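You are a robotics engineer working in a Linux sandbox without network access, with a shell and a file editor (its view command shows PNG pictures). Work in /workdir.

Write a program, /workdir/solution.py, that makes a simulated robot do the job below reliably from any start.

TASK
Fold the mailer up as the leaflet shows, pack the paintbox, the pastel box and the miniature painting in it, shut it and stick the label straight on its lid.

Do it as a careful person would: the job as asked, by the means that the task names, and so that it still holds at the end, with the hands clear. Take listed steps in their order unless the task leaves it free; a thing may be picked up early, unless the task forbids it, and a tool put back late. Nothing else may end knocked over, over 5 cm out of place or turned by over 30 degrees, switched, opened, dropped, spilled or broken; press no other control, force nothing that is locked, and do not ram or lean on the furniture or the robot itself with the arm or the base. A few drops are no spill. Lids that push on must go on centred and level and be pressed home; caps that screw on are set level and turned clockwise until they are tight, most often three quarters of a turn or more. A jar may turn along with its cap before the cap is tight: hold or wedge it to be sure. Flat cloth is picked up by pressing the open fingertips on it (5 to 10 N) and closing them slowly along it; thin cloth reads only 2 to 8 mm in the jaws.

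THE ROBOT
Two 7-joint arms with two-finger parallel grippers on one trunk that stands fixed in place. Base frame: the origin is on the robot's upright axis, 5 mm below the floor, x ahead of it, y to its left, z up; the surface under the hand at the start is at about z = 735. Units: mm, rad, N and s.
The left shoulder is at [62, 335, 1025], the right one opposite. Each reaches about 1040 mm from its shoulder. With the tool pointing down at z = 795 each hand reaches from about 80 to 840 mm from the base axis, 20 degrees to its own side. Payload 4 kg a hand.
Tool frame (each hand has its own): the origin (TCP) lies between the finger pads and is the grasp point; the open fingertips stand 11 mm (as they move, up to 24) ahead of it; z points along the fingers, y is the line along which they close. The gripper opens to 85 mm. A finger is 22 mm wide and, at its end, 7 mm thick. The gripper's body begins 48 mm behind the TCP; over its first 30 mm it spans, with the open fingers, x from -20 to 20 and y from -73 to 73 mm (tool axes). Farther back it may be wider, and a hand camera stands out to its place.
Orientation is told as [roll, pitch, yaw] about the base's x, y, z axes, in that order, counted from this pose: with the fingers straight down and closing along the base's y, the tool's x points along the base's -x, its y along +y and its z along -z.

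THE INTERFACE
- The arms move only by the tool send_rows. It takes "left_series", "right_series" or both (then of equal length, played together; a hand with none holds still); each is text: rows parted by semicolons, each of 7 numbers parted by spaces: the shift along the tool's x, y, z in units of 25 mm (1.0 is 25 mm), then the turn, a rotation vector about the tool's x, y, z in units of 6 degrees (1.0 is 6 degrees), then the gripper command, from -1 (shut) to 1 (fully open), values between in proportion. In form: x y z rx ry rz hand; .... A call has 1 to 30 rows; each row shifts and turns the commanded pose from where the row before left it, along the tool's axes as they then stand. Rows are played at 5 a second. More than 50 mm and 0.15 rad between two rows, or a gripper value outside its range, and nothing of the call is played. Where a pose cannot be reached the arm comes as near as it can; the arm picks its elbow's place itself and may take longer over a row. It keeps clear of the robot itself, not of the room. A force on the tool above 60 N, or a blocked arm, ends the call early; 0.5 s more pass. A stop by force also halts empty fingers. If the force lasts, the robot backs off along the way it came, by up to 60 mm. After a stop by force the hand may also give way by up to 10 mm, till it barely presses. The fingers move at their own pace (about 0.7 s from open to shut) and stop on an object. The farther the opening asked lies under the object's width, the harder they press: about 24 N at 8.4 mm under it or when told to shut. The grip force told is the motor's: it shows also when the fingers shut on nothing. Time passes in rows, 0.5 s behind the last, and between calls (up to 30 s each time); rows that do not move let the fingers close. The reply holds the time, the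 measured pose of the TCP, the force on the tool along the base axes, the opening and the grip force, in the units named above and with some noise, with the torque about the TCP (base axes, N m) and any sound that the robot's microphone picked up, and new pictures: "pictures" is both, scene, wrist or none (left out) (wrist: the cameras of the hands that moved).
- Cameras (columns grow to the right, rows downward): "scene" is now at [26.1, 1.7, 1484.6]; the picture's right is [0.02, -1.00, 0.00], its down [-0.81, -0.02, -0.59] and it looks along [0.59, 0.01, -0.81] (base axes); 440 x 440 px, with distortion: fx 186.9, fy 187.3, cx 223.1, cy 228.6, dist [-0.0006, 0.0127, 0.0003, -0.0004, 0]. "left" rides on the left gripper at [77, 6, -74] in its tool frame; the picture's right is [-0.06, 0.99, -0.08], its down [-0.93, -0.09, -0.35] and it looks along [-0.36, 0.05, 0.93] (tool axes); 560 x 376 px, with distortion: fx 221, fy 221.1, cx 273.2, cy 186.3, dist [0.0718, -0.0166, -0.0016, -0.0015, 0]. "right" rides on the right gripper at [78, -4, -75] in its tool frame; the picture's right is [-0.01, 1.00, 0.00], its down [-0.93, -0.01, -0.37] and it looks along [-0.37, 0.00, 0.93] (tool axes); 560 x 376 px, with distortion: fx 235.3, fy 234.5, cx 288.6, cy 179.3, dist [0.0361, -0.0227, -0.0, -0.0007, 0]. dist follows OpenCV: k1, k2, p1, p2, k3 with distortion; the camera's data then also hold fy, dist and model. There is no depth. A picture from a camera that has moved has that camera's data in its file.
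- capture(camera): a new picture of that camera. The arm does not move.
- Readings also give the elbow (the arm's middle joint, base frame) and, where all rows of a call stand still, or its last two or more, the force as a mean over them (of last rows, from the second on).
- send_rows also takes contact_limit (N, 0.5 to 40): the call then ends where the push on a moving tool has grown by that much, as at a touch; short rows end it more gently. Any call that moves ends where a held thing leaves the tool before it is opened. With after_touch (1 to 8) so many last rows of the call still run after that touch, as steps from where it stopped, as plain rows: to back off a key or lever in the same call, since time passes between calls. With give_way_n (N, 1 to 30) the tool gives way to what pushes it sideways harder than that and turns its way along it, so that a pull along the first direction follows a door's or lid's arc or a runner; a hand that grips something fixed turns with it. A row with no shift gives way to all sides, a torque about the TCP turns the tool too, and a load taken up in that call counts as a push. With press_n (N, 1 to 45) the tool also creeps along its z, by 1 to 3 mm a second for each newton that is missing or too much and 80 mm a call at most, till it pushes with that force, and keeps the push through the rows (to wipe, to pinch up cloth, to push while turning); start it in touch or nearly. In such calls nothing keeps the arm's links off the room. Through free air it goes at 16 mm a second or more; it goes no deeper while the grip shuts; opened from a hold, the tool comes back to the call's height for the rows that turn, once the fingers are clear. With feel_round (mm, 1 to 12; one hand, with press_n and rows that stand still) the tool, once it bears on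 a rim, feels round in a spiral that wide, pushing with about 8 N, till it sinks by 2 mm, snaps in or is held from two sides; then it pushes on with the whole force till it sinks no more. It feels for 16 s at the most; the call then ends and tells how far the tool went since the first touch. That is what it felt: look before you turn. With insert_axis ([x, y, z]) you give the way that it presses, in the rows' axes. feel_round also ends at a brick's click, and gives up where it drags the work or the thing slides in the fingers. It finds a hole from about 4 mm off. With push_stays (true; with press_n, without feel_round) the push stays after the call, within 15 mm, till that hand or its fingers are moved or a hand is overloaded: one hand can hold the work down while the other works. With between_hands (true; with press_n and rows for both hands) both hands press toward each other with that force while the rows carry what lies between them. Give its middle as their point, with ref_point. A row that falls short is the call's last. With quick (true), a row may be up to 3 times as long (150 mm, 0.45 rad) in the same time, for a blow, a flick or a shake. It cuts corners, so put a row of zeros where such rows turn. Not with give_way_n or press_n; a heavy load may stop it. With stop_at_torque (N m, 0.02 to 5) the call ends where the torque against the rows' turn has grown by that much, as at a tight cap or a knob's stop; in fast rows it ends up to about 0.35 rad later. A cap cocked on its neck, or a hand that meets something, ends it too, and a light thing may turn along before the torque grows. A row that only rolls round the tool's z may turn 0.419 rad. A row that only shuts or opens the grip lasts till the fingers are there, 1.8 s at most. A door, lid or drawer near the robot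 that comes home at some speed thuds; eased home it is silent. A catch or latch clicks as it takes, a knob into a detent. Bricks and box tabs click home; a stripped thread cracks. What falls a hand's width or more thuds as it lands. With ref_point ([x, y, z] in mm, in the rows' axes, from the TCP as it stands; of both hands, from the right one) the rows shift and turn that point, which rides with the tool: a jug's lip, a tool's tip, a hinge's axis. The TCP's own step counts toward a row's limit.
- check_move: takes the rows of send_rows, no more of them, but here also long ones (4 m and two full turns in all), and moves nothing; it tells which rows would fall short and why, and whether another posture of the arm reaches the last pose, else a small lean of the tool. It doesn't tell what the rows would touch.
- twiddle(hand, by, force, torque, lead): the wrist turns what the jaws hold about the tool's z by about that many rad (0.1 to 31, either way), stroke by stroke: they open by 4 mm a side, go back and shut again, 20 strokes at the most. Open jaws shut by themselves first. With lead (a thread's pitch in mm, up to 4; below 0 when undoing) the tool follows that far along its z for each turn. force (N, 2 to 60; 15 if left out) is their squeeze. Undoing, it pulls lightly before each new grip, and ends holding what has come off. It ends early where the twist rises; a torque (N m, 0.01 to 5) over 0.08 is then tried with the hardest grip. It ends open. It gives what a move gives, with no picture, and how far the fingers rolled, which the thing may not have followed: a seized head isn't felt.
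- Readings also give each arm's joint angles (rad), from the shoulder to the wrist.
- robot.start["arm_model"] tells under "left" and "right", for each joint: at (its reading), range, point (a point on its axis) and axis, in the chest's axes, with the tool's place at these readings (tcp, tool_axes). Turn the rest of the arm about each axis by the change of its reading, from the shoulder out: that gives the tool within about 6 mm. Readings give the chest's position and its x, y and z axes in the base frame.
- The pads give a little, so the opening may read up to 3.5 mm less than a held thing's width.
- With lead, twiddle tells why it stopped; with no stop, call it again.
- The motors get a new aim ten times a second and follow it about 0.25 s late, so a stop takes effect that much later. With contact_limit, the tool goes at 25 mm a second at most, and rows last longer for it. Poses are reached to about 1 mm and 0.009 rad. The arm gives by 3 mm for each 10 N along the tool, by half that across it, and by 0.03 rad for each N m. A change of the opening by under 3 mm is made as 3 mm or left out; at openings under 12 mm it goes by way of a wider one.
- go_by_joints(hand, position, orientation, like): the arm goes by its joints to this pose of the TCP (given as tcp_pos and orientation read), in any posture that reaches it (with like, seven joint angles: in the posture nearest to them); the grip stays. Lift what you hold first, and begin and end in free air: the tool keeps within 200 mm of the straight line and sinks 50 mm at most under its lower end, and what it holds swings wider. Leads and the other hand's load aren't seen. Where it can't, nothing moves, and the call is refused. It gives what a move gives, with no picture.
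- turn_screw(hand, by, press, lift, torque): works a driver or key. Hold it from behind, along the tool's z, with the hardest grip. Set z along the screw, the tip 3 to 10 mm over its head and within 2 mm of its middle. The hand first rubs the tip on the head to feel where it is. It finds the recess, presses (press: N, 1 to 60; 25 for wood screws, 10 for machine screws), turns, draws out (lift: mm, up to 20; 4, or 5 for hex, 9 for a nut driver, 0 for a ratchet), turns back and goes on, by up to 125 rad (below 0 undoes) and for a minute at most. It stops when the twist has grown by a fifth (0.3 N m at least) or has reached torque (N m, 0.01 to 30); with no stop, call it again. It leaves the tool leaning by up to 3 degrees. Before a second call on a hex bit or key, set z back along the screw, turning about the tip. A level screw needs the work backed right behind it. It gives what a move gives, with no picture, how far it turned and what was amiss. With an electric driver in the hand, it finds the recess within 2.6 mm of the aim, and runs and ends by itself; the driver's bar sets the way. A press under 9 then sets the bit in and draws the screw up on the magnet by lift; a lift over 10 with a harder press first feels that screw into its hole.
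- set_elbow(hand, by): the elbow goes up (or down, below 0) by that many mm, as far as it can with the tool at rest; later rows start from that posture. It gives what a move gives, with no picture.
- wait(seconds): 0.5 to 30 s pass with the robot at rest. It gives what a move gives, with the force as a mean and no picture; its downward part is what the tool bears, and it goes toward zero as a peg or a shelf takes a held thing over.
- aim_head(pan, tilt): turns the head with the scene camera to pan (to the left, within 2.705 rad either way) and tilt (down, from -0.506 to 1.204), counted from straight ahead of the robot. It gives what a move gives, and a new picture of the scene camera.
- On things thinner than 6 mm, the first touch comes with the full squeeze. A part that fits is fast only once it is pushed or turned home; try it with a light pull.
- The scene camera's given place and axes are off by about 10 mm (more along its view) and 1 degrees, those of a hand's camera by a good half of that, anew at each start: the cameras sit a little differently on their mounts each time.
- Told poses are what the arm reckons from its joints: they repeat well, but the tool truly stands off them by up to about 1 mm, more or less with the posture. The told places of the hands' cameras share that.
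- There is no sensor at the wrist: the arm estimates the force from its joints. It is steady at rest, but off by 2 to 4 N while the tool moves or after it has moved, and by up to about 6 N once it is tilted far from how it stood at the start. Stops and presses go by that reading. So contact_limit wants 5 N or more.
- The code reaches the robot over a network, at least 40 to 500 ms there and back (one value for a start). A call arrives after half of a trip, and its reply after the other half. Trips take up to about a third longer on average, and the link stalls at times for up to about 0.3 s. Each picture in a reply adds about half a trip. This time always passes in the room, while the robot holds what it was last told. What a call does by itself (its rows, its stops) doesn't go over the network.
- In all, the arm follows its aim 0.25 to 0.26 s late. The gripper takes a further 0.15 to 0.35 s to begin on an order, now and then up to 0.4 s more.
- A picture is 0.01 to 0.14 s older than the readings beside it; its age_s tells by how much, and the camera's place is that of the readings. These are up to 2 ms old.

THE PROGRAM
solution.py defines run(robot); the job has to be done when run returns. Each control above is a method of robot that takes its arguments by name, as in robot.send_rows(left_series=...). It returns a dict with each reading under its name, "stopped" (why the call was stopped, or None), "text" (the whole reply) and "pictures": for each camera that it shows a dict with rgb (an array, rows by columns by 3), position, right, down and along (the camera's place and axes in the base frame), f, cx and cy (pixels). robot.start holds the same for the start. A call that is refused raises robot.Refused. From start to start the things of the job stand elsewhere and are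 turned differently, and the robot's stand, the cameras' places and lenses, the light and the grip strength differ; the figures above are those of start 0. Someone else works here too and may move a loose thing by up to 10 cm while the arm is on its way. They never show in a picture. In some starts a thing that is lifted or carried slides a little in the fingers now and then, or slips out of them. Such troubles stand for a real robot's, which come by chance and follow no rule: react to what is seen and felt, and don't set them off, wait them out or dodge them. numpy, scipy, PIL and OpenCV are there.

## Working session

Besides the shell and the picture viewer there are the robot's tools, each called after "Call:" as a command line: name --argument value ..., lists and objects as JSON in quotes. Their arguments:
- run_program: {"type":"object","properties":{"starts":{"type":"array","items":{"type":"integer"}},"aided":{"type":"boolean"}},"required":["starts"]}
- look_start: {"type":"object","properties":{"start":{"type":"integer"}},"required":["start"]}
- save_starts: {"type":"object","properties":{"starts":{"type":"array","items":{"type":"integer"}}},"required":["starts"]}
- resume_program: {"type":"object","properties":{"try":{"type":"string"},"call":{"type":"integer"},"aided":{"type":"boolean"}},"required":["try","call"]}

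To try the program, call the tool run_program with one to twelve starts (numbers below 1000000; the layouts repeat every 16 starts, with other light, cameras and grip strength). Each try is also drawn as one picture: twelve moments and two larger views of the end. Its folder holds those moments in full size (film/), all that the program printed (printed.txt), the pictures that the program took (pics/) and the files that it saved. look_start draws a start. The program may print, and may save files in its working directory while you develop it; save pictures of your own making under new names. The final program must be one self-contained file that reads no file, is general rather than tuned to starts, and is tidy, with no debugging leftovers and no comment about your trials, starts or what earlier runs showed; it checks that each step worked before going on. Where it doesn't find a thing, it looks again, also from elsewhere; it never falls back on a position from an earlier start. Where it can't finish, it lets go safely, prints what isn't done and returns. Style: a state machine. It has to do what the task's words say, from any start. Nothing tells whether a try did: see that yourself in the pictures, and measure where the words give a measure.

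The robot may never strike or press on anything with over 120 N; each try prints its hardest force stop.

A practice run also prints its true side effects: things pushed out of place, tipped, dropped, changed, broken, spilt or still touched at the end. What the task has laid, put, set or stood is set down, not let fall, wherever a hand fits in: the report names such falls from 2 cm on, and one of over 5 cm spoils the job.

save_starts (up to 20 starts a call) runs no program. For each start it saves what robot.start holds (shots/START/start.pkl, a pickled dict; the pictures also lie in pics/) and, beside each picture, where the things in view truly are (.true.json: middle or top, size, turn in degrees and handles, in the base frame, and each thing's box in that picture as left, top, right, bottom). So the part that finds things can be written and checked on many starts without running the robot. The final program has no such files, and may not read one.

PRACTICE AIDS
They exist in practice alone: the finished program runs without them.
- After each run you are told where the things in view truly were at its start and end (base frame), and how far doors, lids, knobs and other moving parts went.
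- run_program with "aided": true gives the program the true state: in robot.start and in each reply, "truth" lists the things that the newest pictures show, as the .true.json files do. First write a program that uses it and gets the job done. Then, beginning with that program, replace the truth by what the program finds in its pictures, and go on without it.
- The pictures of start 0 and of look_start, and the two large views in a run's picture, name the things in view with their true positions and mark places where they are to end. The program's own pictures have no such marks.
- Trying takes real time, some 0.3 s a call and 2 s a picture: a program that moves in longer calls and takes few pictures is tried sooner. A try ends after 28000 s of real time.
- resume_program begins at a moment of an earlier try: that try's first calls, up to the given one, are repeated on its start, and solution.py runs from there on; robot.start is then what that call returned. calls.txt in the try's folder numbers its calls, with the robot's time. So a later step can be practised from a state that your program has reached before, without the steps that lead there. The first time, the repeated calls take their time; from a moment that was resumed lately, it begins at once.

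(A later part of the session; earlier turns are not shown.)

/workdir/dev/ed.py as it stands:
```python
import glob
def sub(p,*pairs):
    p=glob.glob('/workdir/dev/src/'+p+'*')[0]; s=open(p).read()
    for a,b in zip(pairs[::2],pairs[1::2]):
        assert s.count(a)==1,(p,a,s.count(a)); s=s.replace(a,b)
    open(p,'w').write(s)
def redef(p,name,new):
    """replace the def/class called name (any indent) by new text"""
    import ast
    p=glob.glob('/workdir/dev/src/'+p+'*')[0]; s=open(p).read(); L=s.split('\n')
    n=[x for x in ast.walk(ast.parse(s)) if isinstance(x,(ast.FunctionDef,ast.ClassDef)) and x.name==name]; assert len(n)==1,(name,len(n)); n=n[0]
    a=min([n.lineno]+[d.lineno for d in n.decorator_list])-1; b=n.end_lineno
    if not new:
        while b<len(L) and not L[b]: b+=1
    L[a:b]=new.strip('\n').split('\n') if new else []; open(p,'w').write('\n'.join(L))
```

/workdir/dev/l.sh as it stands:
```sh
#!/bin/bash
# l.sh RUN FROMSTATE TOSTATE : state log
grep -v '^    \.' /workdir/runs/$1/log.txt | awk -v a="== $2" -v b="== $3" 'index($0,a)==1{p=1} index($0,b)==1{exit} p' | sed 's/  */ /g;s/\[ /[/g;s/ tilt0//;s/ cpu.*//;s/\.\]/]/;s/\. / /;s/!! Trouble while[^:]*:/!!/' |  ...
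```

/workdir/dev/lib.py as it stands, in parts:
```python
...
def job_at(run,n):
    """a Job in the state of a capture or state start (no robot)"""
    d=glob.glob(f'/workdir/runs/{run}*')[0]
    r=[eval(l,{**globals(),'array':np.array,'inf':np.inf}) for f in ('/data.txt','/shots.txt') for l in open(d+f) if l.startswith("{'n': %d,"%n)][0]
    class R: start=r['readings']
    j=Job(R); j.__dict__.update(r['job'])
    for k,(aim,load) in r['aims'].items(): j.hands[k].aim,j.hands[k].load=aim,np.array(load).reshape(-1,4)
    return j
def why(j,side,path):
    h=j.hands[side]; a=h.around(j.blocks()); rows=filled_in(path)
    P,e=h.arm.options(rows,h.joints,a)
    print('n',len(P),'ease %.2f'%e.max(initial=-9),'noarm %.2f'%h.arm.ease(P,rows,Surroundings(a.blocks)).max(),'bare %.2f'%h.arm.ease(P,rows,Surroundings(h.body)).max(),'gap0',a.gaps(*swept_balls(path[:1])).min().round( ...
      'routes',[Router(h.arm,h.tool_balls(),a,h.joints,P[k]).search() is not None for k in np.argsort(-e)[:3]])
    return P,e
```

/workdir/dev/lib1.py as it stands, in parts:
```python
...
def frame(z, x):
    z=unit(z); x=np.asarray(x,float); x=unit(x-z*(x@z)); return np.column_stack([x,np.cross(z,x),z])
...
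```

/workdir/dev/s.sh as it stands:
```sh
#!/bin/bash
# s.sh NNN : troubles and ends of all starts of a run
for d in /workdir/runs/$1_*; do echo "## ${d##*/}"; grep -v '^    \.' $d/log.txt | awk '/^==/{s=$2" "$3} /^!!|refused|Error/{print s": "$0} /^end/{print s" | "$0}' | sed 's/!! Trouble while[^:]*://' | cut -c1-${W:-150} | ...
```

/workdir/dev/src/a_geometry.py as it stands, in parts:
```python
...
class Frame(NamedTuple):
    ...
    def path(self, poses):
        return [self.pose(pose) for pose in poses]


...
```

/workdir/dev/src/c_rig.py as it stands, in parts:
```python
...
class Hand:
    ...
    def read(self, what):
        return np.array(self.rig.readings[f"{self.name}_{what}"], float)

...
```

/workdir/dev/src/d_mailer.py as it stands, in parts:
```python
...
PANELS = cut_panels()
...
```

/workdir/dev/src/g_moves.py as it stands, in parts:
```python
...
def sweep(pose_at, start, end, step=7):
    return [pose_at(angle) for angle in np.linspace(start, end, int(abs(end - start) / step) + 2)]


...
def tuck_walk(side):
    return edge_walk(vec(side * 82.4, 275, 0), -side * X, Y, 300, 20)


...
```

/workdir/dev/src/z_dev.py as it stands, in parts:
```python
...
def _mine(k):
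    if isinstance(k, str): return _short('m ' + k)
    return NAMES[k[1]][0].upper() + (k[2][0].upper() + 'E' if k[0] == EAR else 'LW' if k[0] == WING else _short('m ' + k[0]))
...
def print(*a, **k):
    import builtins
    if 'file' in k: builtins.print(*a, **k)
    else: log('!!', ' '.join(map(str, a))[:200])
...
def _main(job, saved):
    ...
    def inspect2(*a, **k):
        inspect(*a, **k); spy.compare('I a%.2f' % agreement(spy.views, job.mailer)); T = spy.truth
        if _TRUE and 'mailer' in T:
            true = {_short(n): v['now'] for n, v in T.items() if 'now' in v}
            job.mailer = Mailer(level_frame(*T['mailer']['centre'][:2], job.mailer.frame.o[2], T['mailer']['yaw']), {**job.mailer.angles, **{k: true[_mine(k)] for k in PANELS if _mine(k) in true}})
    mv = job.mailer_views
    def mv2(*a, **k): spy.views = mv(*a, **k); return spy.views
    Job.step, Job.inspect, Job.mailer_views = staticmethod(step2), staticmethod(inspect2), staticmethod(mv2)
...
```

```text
truly, at the start (base frame, mm): mailer middle [565.0, -97.0, 725.0], turned 19.0 degrees; paintbox middle [393.0, 423.0, 732.0], turned 73.0 degrees; mailer inside top [564.0, -93.0, 726.0], turned 19.0 degrees; pastel box middle [630.0, 289.0, 731.0], turned 127.0 degrees; miniature painting middle [520.0, 314.0, 731.0], turned -115.0 degrees; label middle [497.0, -370.0, 798.0], turned -59.0 degrees; mailer tuck flap middle [477.0, 159.0, 725.0], turned to -0.0 degrees (shut 90.0, open 0.0); mailer left outer wall middle [439.0, -140.0, 725.0], turned to -0.0 degrees (shut 90.0, open 0.0); mailer left wall top middle [402.0, -153.0, 725.0], turned to 0.0 degrees (shut 90.0, open 0.0); mailer left inner wall middle [367.0, -165.0, 725.0], turned to 0.0 degrees (shut 90.0, open 0.0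); mailer left front ear middle [480.0, -222.0, 725.0], turned to -0.0 degrees (shut 90.0, open 0.0); mailer left back ear middle [421.0, -50.0, 725.0], turned to 0.0 degrees (shut 90.0, open 0.0); mailer front wall middle [595.0, -184.0, 725.0], turned to 0.0 degrees (shut 90.0, open 0.0); mailer lid middle [505.0, 77.0, 725.0], turned to -0.0 degrees (shut 90.0, open 0.0); mailer back wall middle [535.0, -9.0, 725.0], turned to -0.0 degrees (shut 90.0, open 0.0); label feeder middle [527.0, -351.0, 761.0], turned -59.0 degrees
truly, at the end (base frame, mm): mailer middle [491.0, 33.0, 725.0], turned -82.0 degrees; paintbox middle [373.0, 503.0, 732.0], turned 73.0 degrees; mailer inside top [494.0, 33.0, 726.0], turned -82.0 degrees; pastel box middle [651.0, 529.0, 731.0], turned 127.0 degrees; miniature painting middle [488.0, 33.0, 734.0], turned -172.0 degrees; label middle [497.0, -370.0, 798.0], turned -59.0 degrees; mailer tuck flap middle [548.0, 41.0, 938.0], turned to 0.9 degrees (shut 90.0, open 0.0); mailer left lid wing middle [533.0, 153.0, 851.0], turned to 0.0 degrees (shut 90.0, open 0.0); mailer lid middle [548.0, 41.0, 851.0], turned to 0.2 degrees (shut 90.0, open 0.0); mailer left wall top middle [477.0, 127.0, 795.0], turned to 84.8 degrees (shut 90.0, open 0.0); mailer left inner wall middle [478.0, 123.0, 761.0], turned to 94.6 degrees (shut 90.0, open 0.0); mailer left outer wall middle [477.0, 130.0, 760.0], turned to 89.6 degrees (shut 90.0, open 0.0); mailer right lid wing middle [564.0, -71.0, 851.0], turned to 0.1 degrees (shut 90.0, open 0.0); mailer front wall middle [433.0, 25.0, 760.0], turned to 89.5 degrees (shut 90.0, open 0.0); mailer back wall middle [548.0, 41.0, 760.0], turned to 89.5 degrees (shut 90.0, open 0.0); mailer right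 wall top middle [504.0, -62.0, 795.0], turned to 93.0 degrees (shut 90.0, open 0.0)
truly, parts that move: mailer tuck flap turns from 90 (shut) to 0 (open) degrees: -0 at the start, -0 to 1.5 on the way, 0.9 at the end; mailer left outer wall turns from 90 (shut) to 0 (open) degrees: -0 at the start, -0.1 to 90.3 on the way, 89.6 at the end; mailer left wall top turns from 90 (shut) to 0 (open) degrees: 0 at the start, -0.2 to 99.1 on the way, 84.8 at the end; mailer left inner wall turns from 90 (shut) to 0 (open) degrees: 0 at the start, 0 to 109.5 on the way, 94.6 at the end; mailer left front ear turns from 90 (shut) to 0 (open) degrees: -0 at the start, -22.8 to 152 on the way, 89.5 at the end; mailer left back ear turns from 90 (shut) to 0 (open) degrees: 0 at the start, -27.8 to 154 on the way, 89.5 at the end; mailer front wall turns from 90 (shut) to 0 (open) degrees: 0 at the start, 0 to 146.3 on the way, 89.5 at the end; mailer lid turns from 90 (shut) to 0 (open) degrees: -0 at the start, -0 to 9.2 on the way, 0.2 at the end

start 77: the program ran to its end; ended at 1460 s after 711 calls; force stops 0; side effects: none; picture: runs/065_start77/film.png
truly, at the start (base frame, mm): mailer middle [481.0, -44.0, 729.0], turned -90.0 degrees; paintbox middle [386.0, 335.0, 735.0], turned 157.0 degrees; mailer inside top [485.0, -44.0, 731.0], turned -90.0 degrees; pastel box middle [543.0, 290.0, 736.0], turned 163.0 degrees; miniature painting middle [665.0, 156.0, 735.0], turned -76.0 degrees; label middle [646.0, -337.0, 803.0], turned -49.0 degrees; mailer right wall top middle [481.0, -215.0, 729.0], turned to 0.0 degrees (shut 90.0, open 0.0); mailer right outer wall middle [481.0, -177.0, 729.0], turned to -0.0 degrees (shut 90.0, open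 0.0); mailer right inner wall middle [481.0, -253.0, 729.0], turned to 0.0 degrees (shut 90.0, open 0.0); mailer right back ear middle [572.0, -164.0, 729.0], turned to 0.0 degrees (shut 90.0, open 0.0); mailer right front ear middle [390.0, -164.0, 729.0], turned to -0.0 degrees (shut 90.0, open 0.0); label feeder middle [673.0, -314.0, 765.0], turned -49.0 degrees; mailer right lid wing middle [664.0, -156.0, 729.0], turned to 0.0 degrees (shut 90.0, open 0.0); mailer back wall middle [574.0, -43.0, 729.0], turned to -0.0 degrees (shut 90.0, open 0.0); mailer left inner wall middle [481.0, 166.0, 729.0], turned to 0.0 degrees (shut 90.0, open 0.0); mailer front wall middle [389.0, -44.0, 729.0], turned to 0.0 degrees (shut 90.0, open 0.0)
truly, at the end (base frame, mm): mailer middle [511.0, 59.0, 729.0], turned -74.0 degrees; paintbox middle [366.0, 534.0, 735.0], turned 157.0 degrees; mailer inside top [515.0, 60.0, 731.0], turned -74.0 degrees; pastel box middle [484.0, 429.0, 736.0], turned 162.0 degrees; miniature painting middle [508.0, 58.0, 738.0], turned -164.0 degrees; label middle [646.0, -337.0, 803.0], turned -49.0 degrees; mailer tuck flap middle [567.0, 76.0, 942.0], turned to 0.9 degrees (shut 90.0, open 0.0); mailer left lid wing middle [535.0, 184.0, 855.0], turned to 0.0 degrees (shut 90.0, open 0.0); mailer lid middle [567.0, 76.0, 855.0], turned to 0.4 degrees (shut 90.0, open 0.0); mailer left wall top middle [484.0, 151.0, 800.0], turned to 84.8 degrees (shut 90.0, open 0.0); mailer left inner wall middle [485.0, 147.0, 765.0], turned to 94.6 degrees (shut 90.0, open 0.0); mailer left outer wall middle [483.0, 154.0, 765.0], turned to 89.6 degrees (shut 90.0, open 0.0); mailer right lid wing middle [599.0, -33.0, 855.0], turned to 0.0 degrees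 (shut 90.0, open 0.0); mailer front wall middle [455.0, 43.0, 764.0], turned to 89.4 degrees (shut 90.0, open 0.0); mailer back wall middle [566.0, 76.0, 764.0], turned to 89.4 degrees (shut 90.0, open 0.0); mailer right wall top middle [538.0, -32.0, 799.0], turned to 93.3 degrees (shut 90.0, open 0.0)
truly, parts that move: mailer right wall top turns from 90 (shut) to 0 (open) degrees: 0 at the start, -0.1 to 98.9 on the way, 93.3 at the end; mailer right outer wall turns from 90 (shut) to 0 (open) degrees: -0 at the start, -0 to 90.3 on the way, 89.6 at the end; mailer right inner wall turns from 90 (shut) to 0 (open) degrees: 0 at the start, 0 to 109 on the way, 86.1 at the end; mailer right back ear turns from 90 (shut) to 0 (open) degrees: 0 at the start, -27.8 to 155.7 on the way, 89.5 at the end; mailer right front ear turns from 90 (shut) to 0 (open) degrees: -0 at the start, -21.1 to 155.6 on the way, 89.5 at the end; mailer right lid wing turns from 90 (shut) to 0 (open) degrees: 0 at the start, 0 to 0 on the way, 0 at the end; mailer back wall turns from 90 (shut) to 0 (open) degrees: -0 at the start, -0 to 147.8 on the way, 89.4 at the end; mailer left inner wall turns from 90 (shut) to 0 (open) degrees: 0 at the start, 0 to 108.5 on the way, 94.6 at the end

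start 78: the program ran to its end; ended at 1206 s after 654 calls; force stops 0; side effects: none; picture: runs/065_start78/film.png
truly, at the start (base frame, mm): mailer middle [499.0, 38.0, 731.0], turned -89.0 degrees; paintbox middle [554.0, 481.0, 737.0], turned 165.0 degrees; mailer inside top [503.0, 38.0, 732.0], turned -89.0 degrees; pastel box middle [639.0, 267.0, 737.0], turned 90.0 degrees; miniature painting middle [419.0, 342.0, 738.0], turned 105.0 degrees; label middle [488.0, -299.0, 804.0], turned -98.0 degrees; mailer right wall top middle [502.0, -134.0, 731.0], turned to 0.0 degrees (shut 90.0, open 0.0); mailer right outer wall middle [502.0, -95.0, 731.0], turned to -0.0 degrees (shut 90.0, open 0.0); mailer right inner wall middle [503.0, -171.0, 731.0], turned to 0.0 degrees (shut 90.0, open 0.0); mailer right back ear middle [593.0, -81.0, 731.0], turned to 0.0 degrees (shut 90.0, open 0.0); label feeder middle [523.0, -304.0, 767.0], turned -98.0 degrees; mailer right front ear middle [410.0, -84.0, 731.0], turned to -0.0 degrees (shut 90.0, open 0.0); mailer right lid wing middle [685.0, -71.0, 731.0], turned to 0.0 degrees (shut 90.0, open 0.0); mailer back wall middle [592.0, 40.0, 731.0], turned to -0.0 degrees (shut 90.0, open 0.0); mailer front wall middle [407.0, 36.0, 731.0], turned to 0.0 degrees (shut 90.0, open 0.0); mailer left inner wall middle [495.0, 248.0, 731.0], turned to 0.0 degrees (shut 90.0, open 0.0)
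truly, at the end (base frame, mm): mailer middle [490.0, 30.0, 731.0], turned -82.0 degrees; paintbox middle [475.0, 602.0, 737.0], turned 165.0 degrees; mailer inside top [494.0, 31.0, 732.0], turned -82.0 degrees; pastel box middle [618.0, 588.0, 737.0], turned 90.0 degrees; miniature painting middle [488.0, 29.0, 741.0], turned 9.0 degrees; label middle [488.0, -299.0, 804.0], turned -98.0 degrees; mailer tuck flap middle [545.0, 38.0, 944.0], turned to 0.9 degrees (shut 90.0, open 0.0); mailer left lid wing middle [530.0, 150.0, 857.0], turned to 0.0 degrees (shut 90.0, open 0.0); mailer lid middle [547.0, 38.0, 857.0], turned to 1.1 degrees (shut 90.0, open 0.0); mailer left wall top middle [476.0, 124.0, 801.0], turned to 81.3 degrees (shut 90.0, open 0.0); mailer left inner wall middle [476.0, 120.0, 767.0], turned to 98.1 degrees (shut 90.0, open 0.0); mailer left outer wall middle [475.0, 127.0, 766.0], turned to 89.7 degrees (shut 90.0, open 0.0); mailer right lid wing middle [563.0, -74.0, 857.0], turned to 0.0 degrees (shut 90.0, open 0.0); mailer front wall middle [432.0, 22.0, 766.0], turned to 89.5 degrees (shut 90.0, open 0.0); mailer back wall middle [547.0, 38.0, 766.0], turned to 89.5 degrees (shut 90.0, open 0.0); mailer right wall top middle [503.0, -64.0, 801.0], turned to 85.7 degrees (shut 90.0, open 0.0)
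truly, parts that move: mailer right wall top turns from 90 (shut) to 0 (open) degrees: 0 at the start, -0.1 to 98.9 on the way, 85.7 at the end; mailer right outer wall turns from 90 (shut) to 0 (open) degrees: -0 at the start, -0 to 90.3 on the way, 89.6 at the end; mailer right inner wall turns from 90 (shut) to 0 (open) degrees: 0 at the start, 0 to 109.8 on the way, 93.7 at the end; mailer right back ear turns from 90 (shut) to 0 (open) degrees: 0 at the start, -27.8 to 156.8 on the way, 89.5 at the end; mailer right front ear turns from 90 (shut) to 0 (open) degrees: -0 at the start, -21.2 to 154.5 on the way, 89.5 at the end; mailer right lid wing turns from 90 (shut) to 0 (open) degrees: 0 at the start, 0 to 0 on the way, 0 at the end; mailer back wall turns from 90 (shut) to 0 (open) degrees: -0 at the start, -0 to 148.1 on the way, 89.5 at the end; mailer front wall turns from 90 (shut) to 0 (open) degrees: 0 at the start, 0 to 145.8 on the way, 89.5 at the end

start 79: the program ran to its end; ended at 1743 s after 890 calls; force stops 0; side effects: none; picture: runs/065_start79/film.png
truly, at the start (base frame, mm): mailer middle [397.0, -26.0, 728.0], turned -89.0 degrees; paintbox middle [585.0, 221.0, 734.0], turned -107.0 degrees; mailer inside top [401.0, -26.0, 729.0], turned -89.0 degrees; pastel box middle [473.0, 367.0, 734.0], turned -70.0 degrees; miniature painting middle [643.0, 422.0, 735.0], turned 37.0 degrees; label middle [447.0, -392.0, 801.0], turned -101.0 degrees; mailer right back ear middle [490.0, -145.0, 728.0], turned to 0.0 degrees (shut 90.0, open 0.0); mailer right outer wall middle [399.0, -160.0, 728.0], turned to -0.0 degrees (shut 90.0, open 0.0); mailer right wall top middle [400.0, -198.0, 728.0], turned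 to 0.0 degrees (shut 90.0, open 0.0); mailer back wall middle [490.0, -25.0, 728.0], turned to -0.0 degrees (shut 90.0, open 0.0); mailer right inner wall middle [401.0, -236.0, 728.0], turned to 0.0 degrees (shut 90.0, open 0.0); mailer left inner wall middle [394.0, 184.0, 728.0], turned to 0.0 degrees (shut 90.0, open 0.0); mailer right front ear middle [308.0, -148.0, 728.0], turned to -0.0 degrees (shut 90.0, open 0.0); mailer right lid wing middle [582.0, -136.0, 728.0], turned to 0.0 degrees (shut 90.0, open 0.0); mailer left wall top middle [394.0, 146.0, 728.0], turned to 0.0 degrees (shut 90.0, open 0.0); mailer front wall middle [305.0, -27.0, 728.0], turned to 0.0 degrees (shut 90.0, open 0.0)
truly, at the end (base frame, mm): mailer middle [471.0, 28.0, 728.0], turned -82.0 degrees; paintbox middle [486.0, 581.0, 734.0], turned -107.0 degrees; mailer inside top [475.0, 28.0, 729.0], turned -82.0 degrees; pastel box middle [374.0, 526.0, 734.0], turned -71.0 degrees; miniature painting middle [464.0, 27.0, 738.0], turned 8.0 degrees; label middle [447.0, -392.0, 801.0], turned -101.0 degrees; mailer tuck flap middle [528.0, 36.0, 941.0], turned to 0.9 degrees (shut 90.0, open 0.0); mailer left lid wing middle [513.0, 148.0, 854.0], turned to 0.0 degrees (shut 90.0, open 0.0); mailer lid middle [528.0, 36.0, 854.0], turned to 0.5 degrees (shut 90.0, open 0.0); mailer left wall top middle [457.0, 122.0, 798.0], turned to 81.9 degrees (shut 90.0, open 0.0); mailer left inner wall middle [458.0, 118.0, 764.0], turned to 97.5 degrees (shut 90.0, open 0.0); mailer left outer wall middle [457.0, 125.0, 763.0], turned to 89.7 degrees (shut 90.0, open 0.0); mailer right lid wing middle [544.0, -76.0, 854.0], turned to 0.0 degrees (shut 90.0, open 0.0); mailer back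 wall middle [528.0, 36.0, 763.0], turned to 89.3 degrees (shut 90.0, open 0.0); mailer front wall middle [413.0, 20.0, 762.0], turned to 89.3 degrees (shut 90.0, open 0.0); mailer right wall top middle [484.0, -67.0, 797.0], turned to 93.7 degrees (shut 90.0, open 0.0)
truly, parts that move: mailer right back ear turns from 90 (shut) to 0 (open) degrees: 0 at the start, -27.8 to 159.3 on the way, 89.5 at the end; mailer right outer wall turns from 90 (shut) to 0 (open) degrees: -0 at the start, -0 to 90.3 on the way, 89.6 at the end; mailer right wall top turns from 90 (shut) to 0 (open) degrees: 0 at the start, -0.1 to 98.9 on the way, 93.7 at the end; mailer back wall turns from 90 (shut) to 0 (open) degrees: -0 at the start, -0 to 147.9 on the way, 89.3 at the end; mailer right inner wall turns from 90 (shut) to 0 (open) degrees: 0 at the start, 0 to 109.6 on the way, 85.7 at the end; mailer left inner wall turns from 90 (shut) to 0 (open) degrees: 0 at the start, 0 to 110.6 on the way, 97.5 at the end; mailer right front ear turns from 90 (shut) to 0 (open) degrees: -0 at the start, -19.4 to 155.2 on the way, 89.5 at the end; mailer right lid wing turns from 90 (shut) to 0 (open) degrees: 0 at the start, 0 to 0 on the way, 0 at the end

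start 81: the program ran to its end; ended at 1516 s after 733 calls; force stops 0; side effects: none; picture: runs/065_start81/film.png
truly, at the start (base frame, mm): mailer middle [604.0, -268.0, 725.0], turned 83.0 degrees; paintbox middle [571.0, 197.0, 731.0], turned -72.0 degrees; mailer inside top [600.0, -267.0, 726.0], turned 83.0 degrees; pastel box middle [598.0, 55.0, 732.0], turned 107.0 degrees; miniature painting middle [460.0, 154.0, 731.0], turned 58.0 degrees; label middle [379.0, -497.0, 798.0], turned -107.0 degrees; mailer left back ear middle [498.0, -376.0, 725.0], turned to 0.0 degrees (shut 90.0, open 0.0); mailer left outer wall middle [587.0, -400.0, 725.0], turned to -0.0 degrees (shut 90.0, open 0.0); mailer left wall top middle [582.0, -438.0, 725.0], turned to 0.0 degrees (shut 90.0, open 0.0); mailer back wall middle [512.0, -256.0, 725.0], turned to -0.0 degrees (shut 90.0, open 0.0); mailer left inner wall middle [577.0, -475.0, 725.0], turned to 0.0 degrees (shut 90.0, open 0.0); mailer left lid wing middle [408.0, -356.0, 725.0], turned to 0.0 degrees (shut 90.0, open 0.0); label feeder middle [413.0, -507.0, 761.0], turned -107.0 degrees; mailer left front ear middle [679.0, -399.0, 725.0], turned to -0.0 degrees (shut 90.0, open 0.0); mailer lid middle [422.0, -244.0, 725.0], turned to -0.0 degrees (shut 90.0, open 0.0); mailer front wall middle [695.0, -279.0, 725.0], turned to 0.0 degrees (shut 90.0, open 0.0)
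truly, at the end (base frame, mm): mailer middle [510.0, 60.0, 725.0], turned -74.0 degrees; paintbox middle [611.0, 415.0, 731.0], turned -72.0 degrees; mailer inside top [514.0, 61.0, 726.0], turned -74.0 degrees; pastel box middle [693.0, 295.0, 732.0], turned 104.0 degrees; miniature painting middle [508.0, 59.0, 734.0], turned 16.0 degrees; label middle [379.0, -497.0, 798.0], turned -107.0 degrees; mailer tuck flap middle [568.0, 77.0, 938.0], turned to 0.9 degrees (shut 90.0, open 0.0); mailer left lid wing middle [536.0, 185.0, 851.0], turned to 0.0 degrees (shut 90.0, open 0.0); mailer lid middle [567.0, 77.0, 851.0], turned to 0.0 degrees (shut 90.0, open 0.0); mailer left wall top middle [484.0, 152.0, 796.0], turned to 81.7 degrees (shut 90.0, open 0.0); mailer left inner wall middle [485.0, 148.0, 762.0], turned to 97.7 degrees (shut 90.0, open 0.0); mailer left outer wall middle [483.0, 155.0, 760.0], turned to 89.7 degrees (shut 90.0, open 0.0); mailer right lid wing middle [598.0, -32.0, 851.0], turned to 0.0 degrees (shut 90.0, open 0.0); mailer front wall middle [455.0, 44.0, 760.0], turned to 89.3 degrees (shut 90.0, open 0.0); mailer back wall middle [566.0, 76.0, 760.0], turned to 89.4 degrees (shut 90.0, open 0.0); mailer right wall top middle [537.0, -31.0, 795.0], turned to 93.4 degrees (shut 90.0, open 0.0)
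truly, parts that move: mailer left back ear turns from 90 (shut) to 0 (open) degrees: 0 at the start, -27.8 to 154.8 on the way, 89.5 at the end; mailer left outer wall turns from 90 (shut) to 0 (open) degrees: -0 at the start, -0.1 to 90.3 on the way, 89.7 at the end; mailer left wall top turns from 90 (shut) to 0 (open) degrees: 0 at the start, -0.3 to 99.2 on the way, 81.7 at the end; mailer back wall turns from 90 (shut) to 0 (open) degrees: -0 at the start, -0 to 148.2 on the way, 89.4 at the end; mailer left inner wall turns from 90 (shut) to 0 (open) degrees: 0 at the start, 0 to 109.3 on the way, 97.7 at the end; mailer left lid wing turns from 90 (shut) to 0 (open) degrees: 0 at the start, 0 to 0.1 on the way, 0 at the end; mailer left front ear turns from 90 (shut) to 0 (open) degrees: -0 at the start, -21 to 148 on the way, 89.5 at the end; mailer lid turns from 90 (shut) to 0 (open) degrees: -0 at the start, -0.1 to 9.2 on the way, 0 at the end

start 82: the program ran to its end; ended at 1314 s after 689 calls; force stops 0; side effects: none; picture: runs/065_start82/film.png
truly, at the start (base frame, mm): mailer middle [590.0, 252.0, 733.0], turned -180.0 degrees; paintbox middle [557.0, 462.0, 739.0], turned 157.0 degrees; mailer inside top [590.0, 248.0, 734.0], turned -180.0 degrees; pastel box middle [395.0, 534.0, 740.0], turned -127.0 degrees; miniature painting middle [398.0, 388.0, 740.0], turned -76.0 degrees; label middle [476.0, -143.0, 806.0], turned -75.0 degrees; mailer right lid wing middle [478.0, 68.0, 733.0], turned to 0.0 degrees (shut 90.0, open 0.0); mailer right back ear middle [470.0, 160.0, 733.0], turned to 0.0 degrees (shut 90.0, open 0.0); label feeder middle [511.0, -134.0, 769.0], turned -75.0 degrees; mailer right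 inner wall middle [381.0, 251.0, 733.0], turned to 0.0 degrees (shut 90.0, open 0.0); mailer right wall top middle [418.0, 251.0, 733.0], turned to 0.0 degrees (shut 90.0, open 0.0); mailer right outer wall middle [457.0, 251.0, 733.0], turned to -0.0 degrees (shut 90.0, open 0.0); mailer lid middle [591.0, 68.0, 733.0], turned to -0.0 degrees (shut 90.0, open 0.0); mailer tuck flap middle [591.0, -19.0, 733.0], turned to -0.0 degrees (shut 90.0, open 0.0); mailer back wall middle [591.0, 159.0, 733.0], turned to -0.0 degrees (shut 90.0, open 0.0); mailer right front ear middle [469.0, 343.0, 733.0], turned to -0.0 degrees (shut 90.0, open 0.0)
truly, at the end (base frame, mm): mailer middle [532.0, 182.0, 733.0], turned -74.0 degrees; paintbox middle [598.0, 662.0, 739.0], turned 157.0 degrees; mailer inside top [536.0, 183.0, 734.0], turned -74.0 degrees; pastel box middle [435.0, 675.0, 740.0], turned -127.0 degrees; miniature painting middle [530.0, 181.0, 743.0], turned 16.0 degrees; label middle [476.0, -143.0, 806.0], turned -75.0 degrees; mailer tuck flap middle [587.0, 198.0, 946.0], turned to 0.9 degrees (shut 90.0, open 0.0); mailer left lid wing middle [557.0, 307.0, 858.0], turned to 0.0 degrees (shut 90.0, open 0.0); mailer lid middle [588.0, 198.0, 859.0], turned to 1.1 degrees (shut 90.0, open 0.0); mailer left wall top middle [506.0, 273.0, 803.0], turned to 82.3 degrees (shut 90.0, open 0.0); mailer left inner wall middle [507.0, 270.0, 769.0], turned to 97.0 degrees (shut 90.0, open 0.0); mailer left outer wall middle [505.0, 277.0, 768.0], turned to 89.6 degrees (shut 90.0, open 0.0); mailer right lid wing middle [619.0, 89.0, 858.0], turned to 0.0 degrees (shut 90.0, open 0.0); mailer back wall middle [588.0, 198.0, 768.0], turned to 89.4 degrees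 (shut 90.0, open 0.0); mailer front wall middle [477.0, 166.0, 767.0], turned to 89.4 degrees (shut 90.0, open 0.0); mailer right wall top middle [559.0, 90.0, 803.0], turned to 88.2 degrees (shut 90.0, open 0.0)
truly, parts that move: mailer right lid wing turns from 90 (shut) to 0 (open) degrees: 0 at the start, 0 to 0 on the way, 0 at the end; mailer right back ear turns from 90 (shut) to 0 (open) degrees: 0 at the start, -27.8 to 156.3 on the way, 89.5 at the end; mailer right inner wall turns from 90 (shut) to 0 (open) degrees: 0 at the start, 0 to 109.9 on the way, 91.2 at the end; mailer right wall top turns from 90 (shut) to 0 (open) degrees: 0 at the start, -0.5 to 98.9 on the way, 88.2 at the end; mailer right outer wall turns from 90 (shut) to 0 (open) degrees: -0 at the start, -0 to 90.3 on the way, 89.6 at the end; mailer lid turns from 90 (shut) to 0 (open) degrees: -0 at the start, -0 to 9.4 on the way, 1.1 at the end; mailer tuck flap turns from 90 (shut) to 0 (open) degrees: -0 at the start, -0 to 1.5 on the way, 0.9 at the end; mailer back wall turns from 90 (shut) to 0 (open) degrees: -0 at the start, -0 to 148.3 on the way, 89.4 at the end

start 83: the program ran to its end; ended at 1283 s after 676 calls; force stops 0; side effects: none; picture: runs/065_start83/film.png
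truly, at the start (base frame, mm): mailer middle [561.0, 174.0, 723.0], turned -163.0 degrees; paintbox middle [544.0, 476.0, 730.0], turned 152.0 degrees; mailer inside top [562.0, 170.0, 725.0], turned -163.0 degrees; pastel box middle [413.0, 433.0, 731.0], turned 105.0 degrees; miniature painting middle [598.0, 377.0, 729.0], turned -157.0 degrees; label middle [653.0, -235.0, 797.0], turned -75.0 degrees; mailer right back ear middle [472.0, 52.0, 723.0], turned to 0.0 degrees (shut 90.0, open 0.0); mailer right inner wall middle [360.0, 113.0, 723.0], turned to -0.0 degrees (shut 90.0, open 0.0); mailer right lid wing middle [506.0, -34.0, 723.0], turned to 0.0 degrees (shut 90.0, open 0.0); mailer right wall top middle [397.0, 124.0, 723.0], turned to -0.0 degrees (shut 90.0, open 0.0); mailer right outer wall middle [433.0, 135.0, 723.0], turned to -0.0 degrees (shut 90.0, open 0.0); mailer back wall middle [588.0, 85.0, 723.0], turned to -0.0 degrees (shut 90.0, open 0.0); mailer lid middle [614.0, -2.0, 723.0], turned to -0.0 degrees (shut 90.0, open 0.0); mailer right front ear middle [419.0, 226.0, 723.0], turned to -0.0 degrees (shut 90.0, open 0.0); mailer tuck flap middle [639.0, -85.0, 723.0], turned to -0.0 degrees (shut 90.0, open 0.0); mailer front wall middle [534.0, 262.0, 723.0], turned to 0.0 degrees (shut 90.0, open 0.0)
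truly, at the end (base frame, mm): mailer middle [509.0, 60.0, 723.0], turned -74.0 degrees; paintbox middle [445.0, 657.0, 730.0], turned 153.0 degrees; mailer inside top [513.0, 61.0, 725.0], turned -74.0 degrees; pastel box middle [374.0, 513.0, 731.0], turned 105.0 degrees; miniature painting middle [508.0, 61.0, 732.0], turned -163.0 degrees; label middle [653.0, -235.0, 797.0], turned -75.0 degrees; mailer tuck flap middle [566.0, 76.0, 937.0], turned to 0.9 degrees (shut 90.0, open 0.0); mailer left lid wing middle [534.0, 185.0, 849.0], turned to 0.1 degrees (shut 90.0, open 0.0); mailer lid middle [566.0, 76.0, 849.0], turned to 0.3 degrees (shut 90.0, open 0.0); mailer left wall top middle [483.0, 152.0, 794.0], turned to 80.9 degrees (shut 90.0, open 0.0); mailer left outer wall middle [482.0, 155.0, 759.0], turned to 89.7 degrees (shut 90.0, open 0.0); mailer right lid wing middle [597.0, -32.0, 849.0], turned to 0.0 degrees (shut 90.0, open 0.0); mailer front wall middle [454.0, 44.0, 758.0], turned to 89.3 degrees (shut 90.0, open 0.0); mailer back wall middle [565.0, 76.0, 759.0], turned to 89.3 degrees (shut 90.0, open 0.0); mailer right wall top middle [536.0, -31.0, 793.0], turned to 93.6 degrees (shut 90.0, open 0.0); mailer right inner wall middle [535.0, -28.0, 759.0], turned to 85.8 degrees (shut 90.0, open 0.0)
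truly, parts that move: mailer right back ear turns from 90 (shut) to 0 (open) degrees: 0 at the start, -24.5 to 158.6 on the way, 89.5 at the end; mailer right inner wall turns from 90 (shut) to 0 (open) degrees: -0 at the start, -0 to 109.7 on the way, 85.8 at the end; mailer right lid wing turns from 90 (shut) to 0 (open) degrees: 0 at the start, 0 to 0 on the way, 0 at the end; mailer right wall top turns from 90 (shut) to 0 (open) degrees: -0 at the start, -0.4 to 98.5 on the way, 93.6 at the end; mailer right outer wall turns from 90 (shut) to 0 (open) degrees: -0 at the start, -0.1 to 90.4 on the way, 89.6 at the end; mailer back wall turns from 90 (shut) to 0 (open) degrees: -0 at the start, -0 to 146.7 on the way, 89.3 at the end; mailer lid turns from 90 (shut) to 0 (open) degrees: -0 at the start, -0 to 9.6 on the way, 0.3 at the end; mailer right front ear turns from 90 (shut) to 0 (open) degrees: -0 at the start, -20.9 to 155.7 on the way, 89.5 at the end

start 85: the program ran to its end; ended at 712 s after 346 calls; force stops 0; side effects: none; picture: runs/065_start85/film.png
truly, at the start (base frame, mm): mailer middle [535.0, 21.0, 739.0], turned -95.0 degrees; paintbox middle [369.0, 270.0, 745.0], turned 91.0 degrees; mailer inside top [539.0, 21.0, 740.0], turned -95.0 degrees; pastel box middle [536.0, 298.0, 745.0], turned -179.0 degrees; miniature painting middle [442.0, 503.0, 745.0], turned 52.0 degrees; label middle [305.0, -342.0, 812.0], turned -97.0 degrees; mailer right outer wall middle [523.0, -112.0, 739.0], turned to -0.0 degrees (shut 90.0, open 0.0); mailer right wall top middle [520.0, -150.0, 739.0], turned to 0.0 degrees (shut 90.0, open 0.0); mailer right back ear middle [615.0, -107.0, 739.0], turned to 0.0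 degrees (shut 90.0, open 0.0); mailer right inner wall middle [517.0, -187.0, 739.0], turned to 0.0 degrees (shut 90.0, open 0.0); mailer right front ear middle [433.0, -91.0, 739.0], turned to -0.0 degrees (shut 90.0, open 0.0); mailer back wall middle [627.0, 13.0, 739.0], turned to -0.0 degrees (shut 90.0, open 0.0); mailer front wall middle [443.0, 29.0, 739.0], turned to 0.0 degrees (shut 90.0, open 0.0); mailer right lid wing middle [708.0, -107.0, 739.0], turned to 0.0 degrees (shut 90.0, open 0.0); mailer left inner wall middle [552.0, 230.0, 739.0], turned to 0.0 degrees (shut 90.0, open 0.0); mailer lid middle [717.0, 6.0, 739.0], turned to -0.0 degrees (shut 90.0, open 0.0)
truly, at the end (base frame, mm): mailer middle [514.0, 3.0, 739.0], turned -106.0 degrees; paintbox middle [369.0, 270.0, 745.0], turned 91.0 degrees; mailer inside top [518.0, 2.0, 740.0], turned -106.0 degrees; pastel box middle [537.0, 398.0, 745.0], turned -180.0 degrees; miniature painting middle [442.0, 503.0, 745.0], turned 52.0 degrees; label middle [305.0, -342.0, 812.0], turned -97.0 degrees
truly, parts that move: mailer right outer wall turns from 90 (shut) to 0 (open) degrees: -0 at the start, -0 to 0.6 on the way, 0 at the end; mailer right wall top turns from 90 (shut) to 0 (open) degrees: 0 at the start, -0.1 to 0 on the way, -0.1 at the end; mailer right back ear turns from 90 (shut) to 0 (open) degrees: 0 at the start, 0 to 0 on the way, 0 at the end; mailer right inner wall turns from 90 (shut) to 0 (open) degrees: 0 at the start, 0 to 0.1 on the way, 0.1 at the end; mailer right front ear turns from 90 (shut) to 0 (open) degrees: -0 at the start, -0 to -0 on the way, 0 at the end; mailer back wall turns from 90 (shut) to 0 (open) degrees: -0 at the start, -0 to 5.5 on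 the way, 0 at the end; mailer front wall turns from 90 (shut) to 0 (open) degrees: 0 at the start, 0 to 61 on the way, 28.1 at the end; mailer right lid wing turns from 90 (shut) to 0 (open) degrees: 0 at the start, 0 to 0 on the way, 0 at the end

start 86: the program ran to its end; ended at 1513 s after 857 calls; force stops 0; side effects: none; picture: runs/065_start86/film.png
truly, at the start (base frame, mm): mailer middle [544.0, -17.0, 722.0], turned 30.0 degrees; paintbox middle [325.0, 456.0, 729.0], turned 131.0 degrees; mailer inside top [542.0, -13.0, 724.0], turned 30.0 degrees; pastel box middle [488.0, 319.0, 728.0], turned 54.0 degrees; miniature painting middle [631.0, 293.0, 729.0], turned -132.0 degrees; label middle [312.0, -288.0, 796.0], turned -116.0 degrees; mailer left outer wall middle [428.0, -83.0, 722.0], turned to -0.0 degrees (shut 90.0, open 0.0); mailer left back ear middle [394.0, 3.0, 722.0], turned to 0.0 degrees (shut 90.0, open 0.0); mailer left wall top middle [395.0, -102.0, 722.0], turned to 0.0 degrees (shut 90.0, open 0.0); mailer left front ear middle [484.0, -156.0, 722.0], turned to -0.0 degrees (shut 90.0, open 0.0); mailer back wall middle [498.0, 64.0, 722.0], turned to -0.0 degrees (shut 90.0, open 0.0); mailer left inner wall middle [362.0, -120.0, 722.0], turned to 0.0 degrees (shut 90.0, open 0.0); mailer front wall middle [590.0, -97.0, 722.0], turned to 0.0 degrees (shut 90.0, open 0.0); mailer right lid wing middle [552.0, 198.0, 722.0], turned to 0.0 degrees (shut 90.0, open 0.0); mailer left lid wing middle [355.0, 87.0, 722.0], turned to 0.0 degrees (shut 90.0, open 0.0); mailer tuck flap middle [410.0, 218.0, 722.0], turned to -0.0 degrees (shut 90.0, open 0.0)
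truly, at the end (base frame, mm): mailer middle [532.0, 206.0, 722.0], turned -99.0 degrees; paintbox middle [285.0, 476.0, 729.0], turned 131.0 degrees; mailer inside top [536.0, 205.0, 724.0], turned -99.0 degrees; pastel box middle [348.0, 620.0, 728.0], turned 54.0 degrees; miniature painting middle [530.0, 206.0, 732.0], turned 171.0 degrees; label middle [312.0, -288.0, 796.0], turned -116.0 degrees; mailer tuck flap middle [590.0, 197.0, 935.0], turned to 0.9 degrees (shut 90.0, open 0.0); mailer left lid wing middle [607.0, 309.0, 848.0], turned to 0.0 degrees (shut 90.0, open 0.0); mailer lid middle [590.0, 197.0, 848.0], turned to 0.4 degrees (shut 90.0, open 0.0); mailer left wall top middle [546.0, 300.0, 793.0], turned to 81.0 degrees (shut 90.0, open 0.0); mailer left inner wall middle [546.0, 296.0, 759.0], turned to 98.3 degrees (shut 90.0, open 0.0); mailer left outer wall middle [547.0, 303.0, 757.0], turned to 89.7 degrees (shut 90.0, open 0.0); mailer front wall middle [475.0, 214.0, 757.0], turned to 89.4 degrees (shut 90.0, open 0.0); mailer right lid wing middle [573.0, 85.0, 848.0], turned to 0.1 degrees (shut 90.0, open 0.0); mailer back wall middle [589.0, 197.0, 757.0], turned to 89.4 degrees (shut 90.0, open 0.0); mailer right wall top middle [518.0, 112.0, 792.0], turned to 92.4 degrees (shut 90.0, open 0.0)
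truly, parts that move: mailer left outer wall turns from 90 (shut) to 0 (open) degrees: -0 at the start, -2.6 to 90.4 on the way, 89.7 at the end; mailer left back ear turns from 90 (shut) to 0 (open) degrees: 0 at the start, -26.1 to 151.5 on the way, 89.5 at the end; mailer left wall top turns from 90 (shut) to 0 (open) degrees: 0 at the start, -0.2 to 99.1 on the way, 81 at the end; mailer left front ear turns from 90 (shut) to 0 (open) degrees: -0 at the start, -21.6 to 153.8 on the way, 89.5 at the end; mailer back wall turns from 90 (shut) to 0 (open) degrees: -0 at the start, -0 to 147.2 on the way, 89.4 at the end; mailer left inner wall turns from 90 (shut) to 0 (open) degrees: 0 at the start, 0 to 108.7 on the way, 98.3 at the end; mailer front wall turns from 90 (shut) to 0 (open) degrees: 0 at the start, 0 to 145.9 on the way, 89.4 at the end; mailer right lid wing turns from 90 (shut) to 0 (open) degrees: 0 at the start, 0 to 0.1 on the way, 0.1 at the end
```

```bash
cd /workdir; dev/s.sh 065 | sed 's/#[0-9]*:/:/' | grep -v "Not done" | uniq -c | cut -c1-120; cut -c1-150 /tmp/dry.txt
```

```text
      1 ## 065_start72
      1 PACK_PAINTING : TypeError: 'NoneType' object is not subscriptable
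      1 PACK_PAINTING #655 | end #705 t1243 real 38707..40913 cpu 149
      1 ## 065_start73
      1 LEFT_EARS :    refused go_by_joints it found no way there; nothing moved
      1 PACK_PAINTING :  the miniature painting has moved
      1 PACK_PAINTING : TypeError: 'NoneType' object is not subscriptable
      1 PACK_PAINTING #644 | end #677 t1216 real 38709..40940 cpu 136
      1 ## 065_start74
      6 RAISE_BACK :  the right arm has no free way to where it is needed
      1 RAISE_BACK #383 | end #405 t839 real 38677..40058 cpu 118
      1 ## 065_start76
      2 MAKE_ROOM :  the pastel box has moved
      1 LEFT_EARS :    refused go_by_joints it found no way there; nothing moved
      1 PACK_PAINTING : TypeError: 'NoneType' object is not subscriptable
      1 PACK_PAINTING #690 | end #735 t1602 real 38649..41246 cpu 152
      1 ## 065_start77
      2 RAISE_BACK :  the right arm has no free way to where it is needed
      1 PACK_PAINTING : TypeError: 'NoneType' object is not subscriptable
      1 PACK_PAINTING #660 | end #711 t1460 real 38678..41051 cpu 137
      1 ## 065_start78
      1 PACK_PAINTING : TypeError: 'NoneType' object is not subscriptable
      1 PACK_PAINTING #611 | end #654 t1206 real 38708..40905 cpu 148
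      1 ## 065_start79
      2 MAKE_ROOM :  the miniature painting has moved
      1 RAISE_BACK :  the back wall still lies flat
      1 RIGHT_SIDE :  the side wall is not doubled between the fingers
      4 PACK_PAINTING :  the miniature painting has moved
      1 PACK_PAINTING : TypeError: 'NoneType' object is not subscriptable
      1 PACK_PAINTING #857 | end #890 t1743 real 38678..41290 cpu 171
      1 ## 065_start81
      1 MAKE_ROOM :  stopped in row 8 (left hand): the held thing left the tool; the commanded pose is now the measured 
      1 LEFT_EARS :    refused go_by_joints it found no way there; nothing moved
      1 PACK_PAINTING :  stopped (left hand): the held thing left the tool; the commanded pose is now the measured one
      1 PACK_PAINTING : TypeError: 'NoneType' object is not subscriptable
      1 PACK_PAINTING #698 | end #732 t1516 real 38649..41178 cpu 154
      1 ## 065_start82
      1 PACK_PAINTING : TypeError: 'NoneType' object is not subscriptable
      1 PACK_PAINTING #646 | end #689 t1314 real 38648..40766 cpu 111
      1 ## 065_start83
      1 MAKE_ROOM :  the miniature painting has moved
      1 LEFT_EARS :    refused go_by_joints it found no way there; nothing moved
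      1 PACK_PAINTING : TypeError: 'NoneType' object is not subscriptable
      1 PACK_PAINTING #629 | end #675 t1282 real 38709..40939 cpu 128
      1 ## 065_start85
      6 RAISE_BACK :  the right arm has no free way to where it is needed
      1 RAISE_BACK #323 | end #346 t712 real 38648..39885 cpu 119
      1 ## 065_start86
      1 CALIBRATE :    refused go_by_joints it found no way there; nothing moved
      2 RAISE_BACK :  the right arm has no free way to where it is needed
      1 RIGHT_SIDE :  the side wall is not doubled between the fingers
      1 PACK_PAINTING : TypeError: 'NoneType' object is not subscriptable
      1 PACK_PAINTING #811 | end #856 t1513 real 38678..41230 cpu 156
0 t1535 calls678 gbj144 slack0.13 raise_fro:533>follow:175 gap(27, lock_side:655>follow:175) (18, align:394>drag:422, 8) (1, 60)
1 t1564 calls703 gbj140 slack0.18 raise_fro:539 gap(27, lock_side:655>follow:175) (18, align:394>drag:423, 8) (1, 75)
3 t1467 calls658 gbj127 slack0.11 crease_fr:580 gap(27, lock_side:655>follow:175) (22, align:394>drag:417, 8) (1, 60)
4 t1518 calls677 gbj144 slack0.00 align:394>drag:420 gap(27, lock_side:655>follow:175) (24, fold_ears:608>follow:175, 4) (1, 60)
5 t1372 calls615 gbj114 slack0.09 shut:710>reach:167 gap(27, lock_side:655>follow:175) (21, align:386>look:232, 2) (1, 75)
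6 t1547 calls689 gbj140 slack0.05 pack:494 gap(27, lock_side:655>follow:175) (-53, make_room:374, 5) (-1, 75)
7 t1464 calls663 gbj130 slack0.19 crease_fr:580 gap(27, lock_side:655>follow:175) (26, fold_ears:608>follow:175, 4) (1, 60)
8 t1477 calls683 gbj121 slack0.11 crease_fr:580 gap(27, lock_side:655>follow:175) (12, align:394>drag:422, 9) (1, 60)
9 t1446 calls658 gbj141 slack0.11 crease_fr:580 gap(27, lock_side:655>follow:175) (23, align:394>drag:423, 8) (1, 60)
10 t1420 calls642 gbj125 slack0.08 tack:784 gap(27, lock_side:655>follow:175) (19, raise_bac:551, 8) (1, 45)
11 t1496 calls685 gbj124 slack0.10 lock_side:655>follow:175 gap(27, lock_side:655>follow:175) (26, make_room:374, 5) (1, 75)
13 t1480 calls668 gbj135 slack0.03 tack:784 gap(27, lock_side:655>follow:175) (-13, make_room:374, 4) (-1, 75)
14 t1519 calls675 gbj142 slack0.01 lock_side:655>follow:175 gap(27, lock_side:655>follow:175) (13, make_room:374, 4) (1, 60)
15 t1406 calls638 gbj121 slack0.11 peel:765 gap(27, lock_side:655>follow:175) (13, align:394>drag:422, 8) (1, 60)
```

```bash
cd /workdir; python3 - <<'E'
exec(open('dev/ed.py').read())
sub('z_','''for k in PANELS if _mine(k) in true}})
''','''for k in PANELS if _mine(k) in true}})
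        return spy.views
''')
E
for s in 74 85 77 86; do dev/l.sh 065_start$s PLAN MAKE_ROOM | tail -1;  dev/l.sh 065_start$s RAISE_BACK CREASE_BACK | head -3; done; cat > /tmp/a.py <<'E'
exec(open('/workdir/dev/lib.py').read())
import subprocess
for s in (74,85,77,86):
    L=subprocess.getoutput(f'dev/l.sh 065_start{s} RAISE_BACK CREASE_BACK').split('\n')
    for i in [i for i,l in enumerate(L) if 'no free' in l][:2]:
        n=int(L[i-1].split('#')[1].split()[0]); j=job_at(f'065_start{s}',n); side=1
        w=tuck_walk(1); path=j.mailer.frame.path([w.hover,*w.path,*sweep(partial(back_raising, side), 10, 100, 4)])
        print(s,n,end=' '); P,e=why(j,1,path)
E
python3 /tmp/a.py
```

```text
 0.34 [510 30. 723.6] -106 s1 0.62 [510. 60. 723.6] -90 s1 0.62 [530. 0. 723.6] -90 s-1 0.63 [510. 60. 723.6] -74 s-1
== RAISE_BACK #175 t353
 I a0.97 #192 [515 21] -106.3  FW=27(28)
!! the right arm has no free way to where it is needed
 0.48 [510 0. 736.6] -106 s1 0.63 [570. 30. 736.6] -98 s1 0.34 [570. -120. 736.6] -74 s-1 0.26 [530. 150. 736.6] -74 s-1
== RAISE_BACK #141 t282
 I a0.97 #160 [516 4] -104.7  FW=27(28)
!! the right arm has no free way to where it is needed
 0.44 [470 -30. 727.5] -90 s1 0.53 [510. 90. 727.5] -90 s1 0.56 [550. 0. 727.5] -82 s-1 0.61 [510. 60. 727.5] -74 s-1
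== RAISE_BACK #195 t378
 I a0.98 #212 [475 -35] -89.6  FW=27(29)
!! the right arm has no free way to where it is needed
 0.47 [510 0. 720.3] -106 s1 0.56 [530. 90. 720.3] -90 s1 0.36 [510. 300. 720.3] -82 s-1 0.13 [530. 210. 720.3] -98 s-1
== RAISE_BACK #256 t426
 I a0.98 #271 [516 1] -104.1  FW=27(27)
!! the right arm has no free way to where it is needed
74 192 Traceback (most recent call last):
  File "/tmp/a.py", line 8, in <module>
    print(s,n,end=' '); P,e=why(j,1,path)
                            ~~~^^^^^^^^^^
  File "<string>", line 68, in why
    return umr_maximum(a, axis, None, out, keepdims, initial, where)
ValueError: zero-size array to reduction operation maximum which has no identity
```

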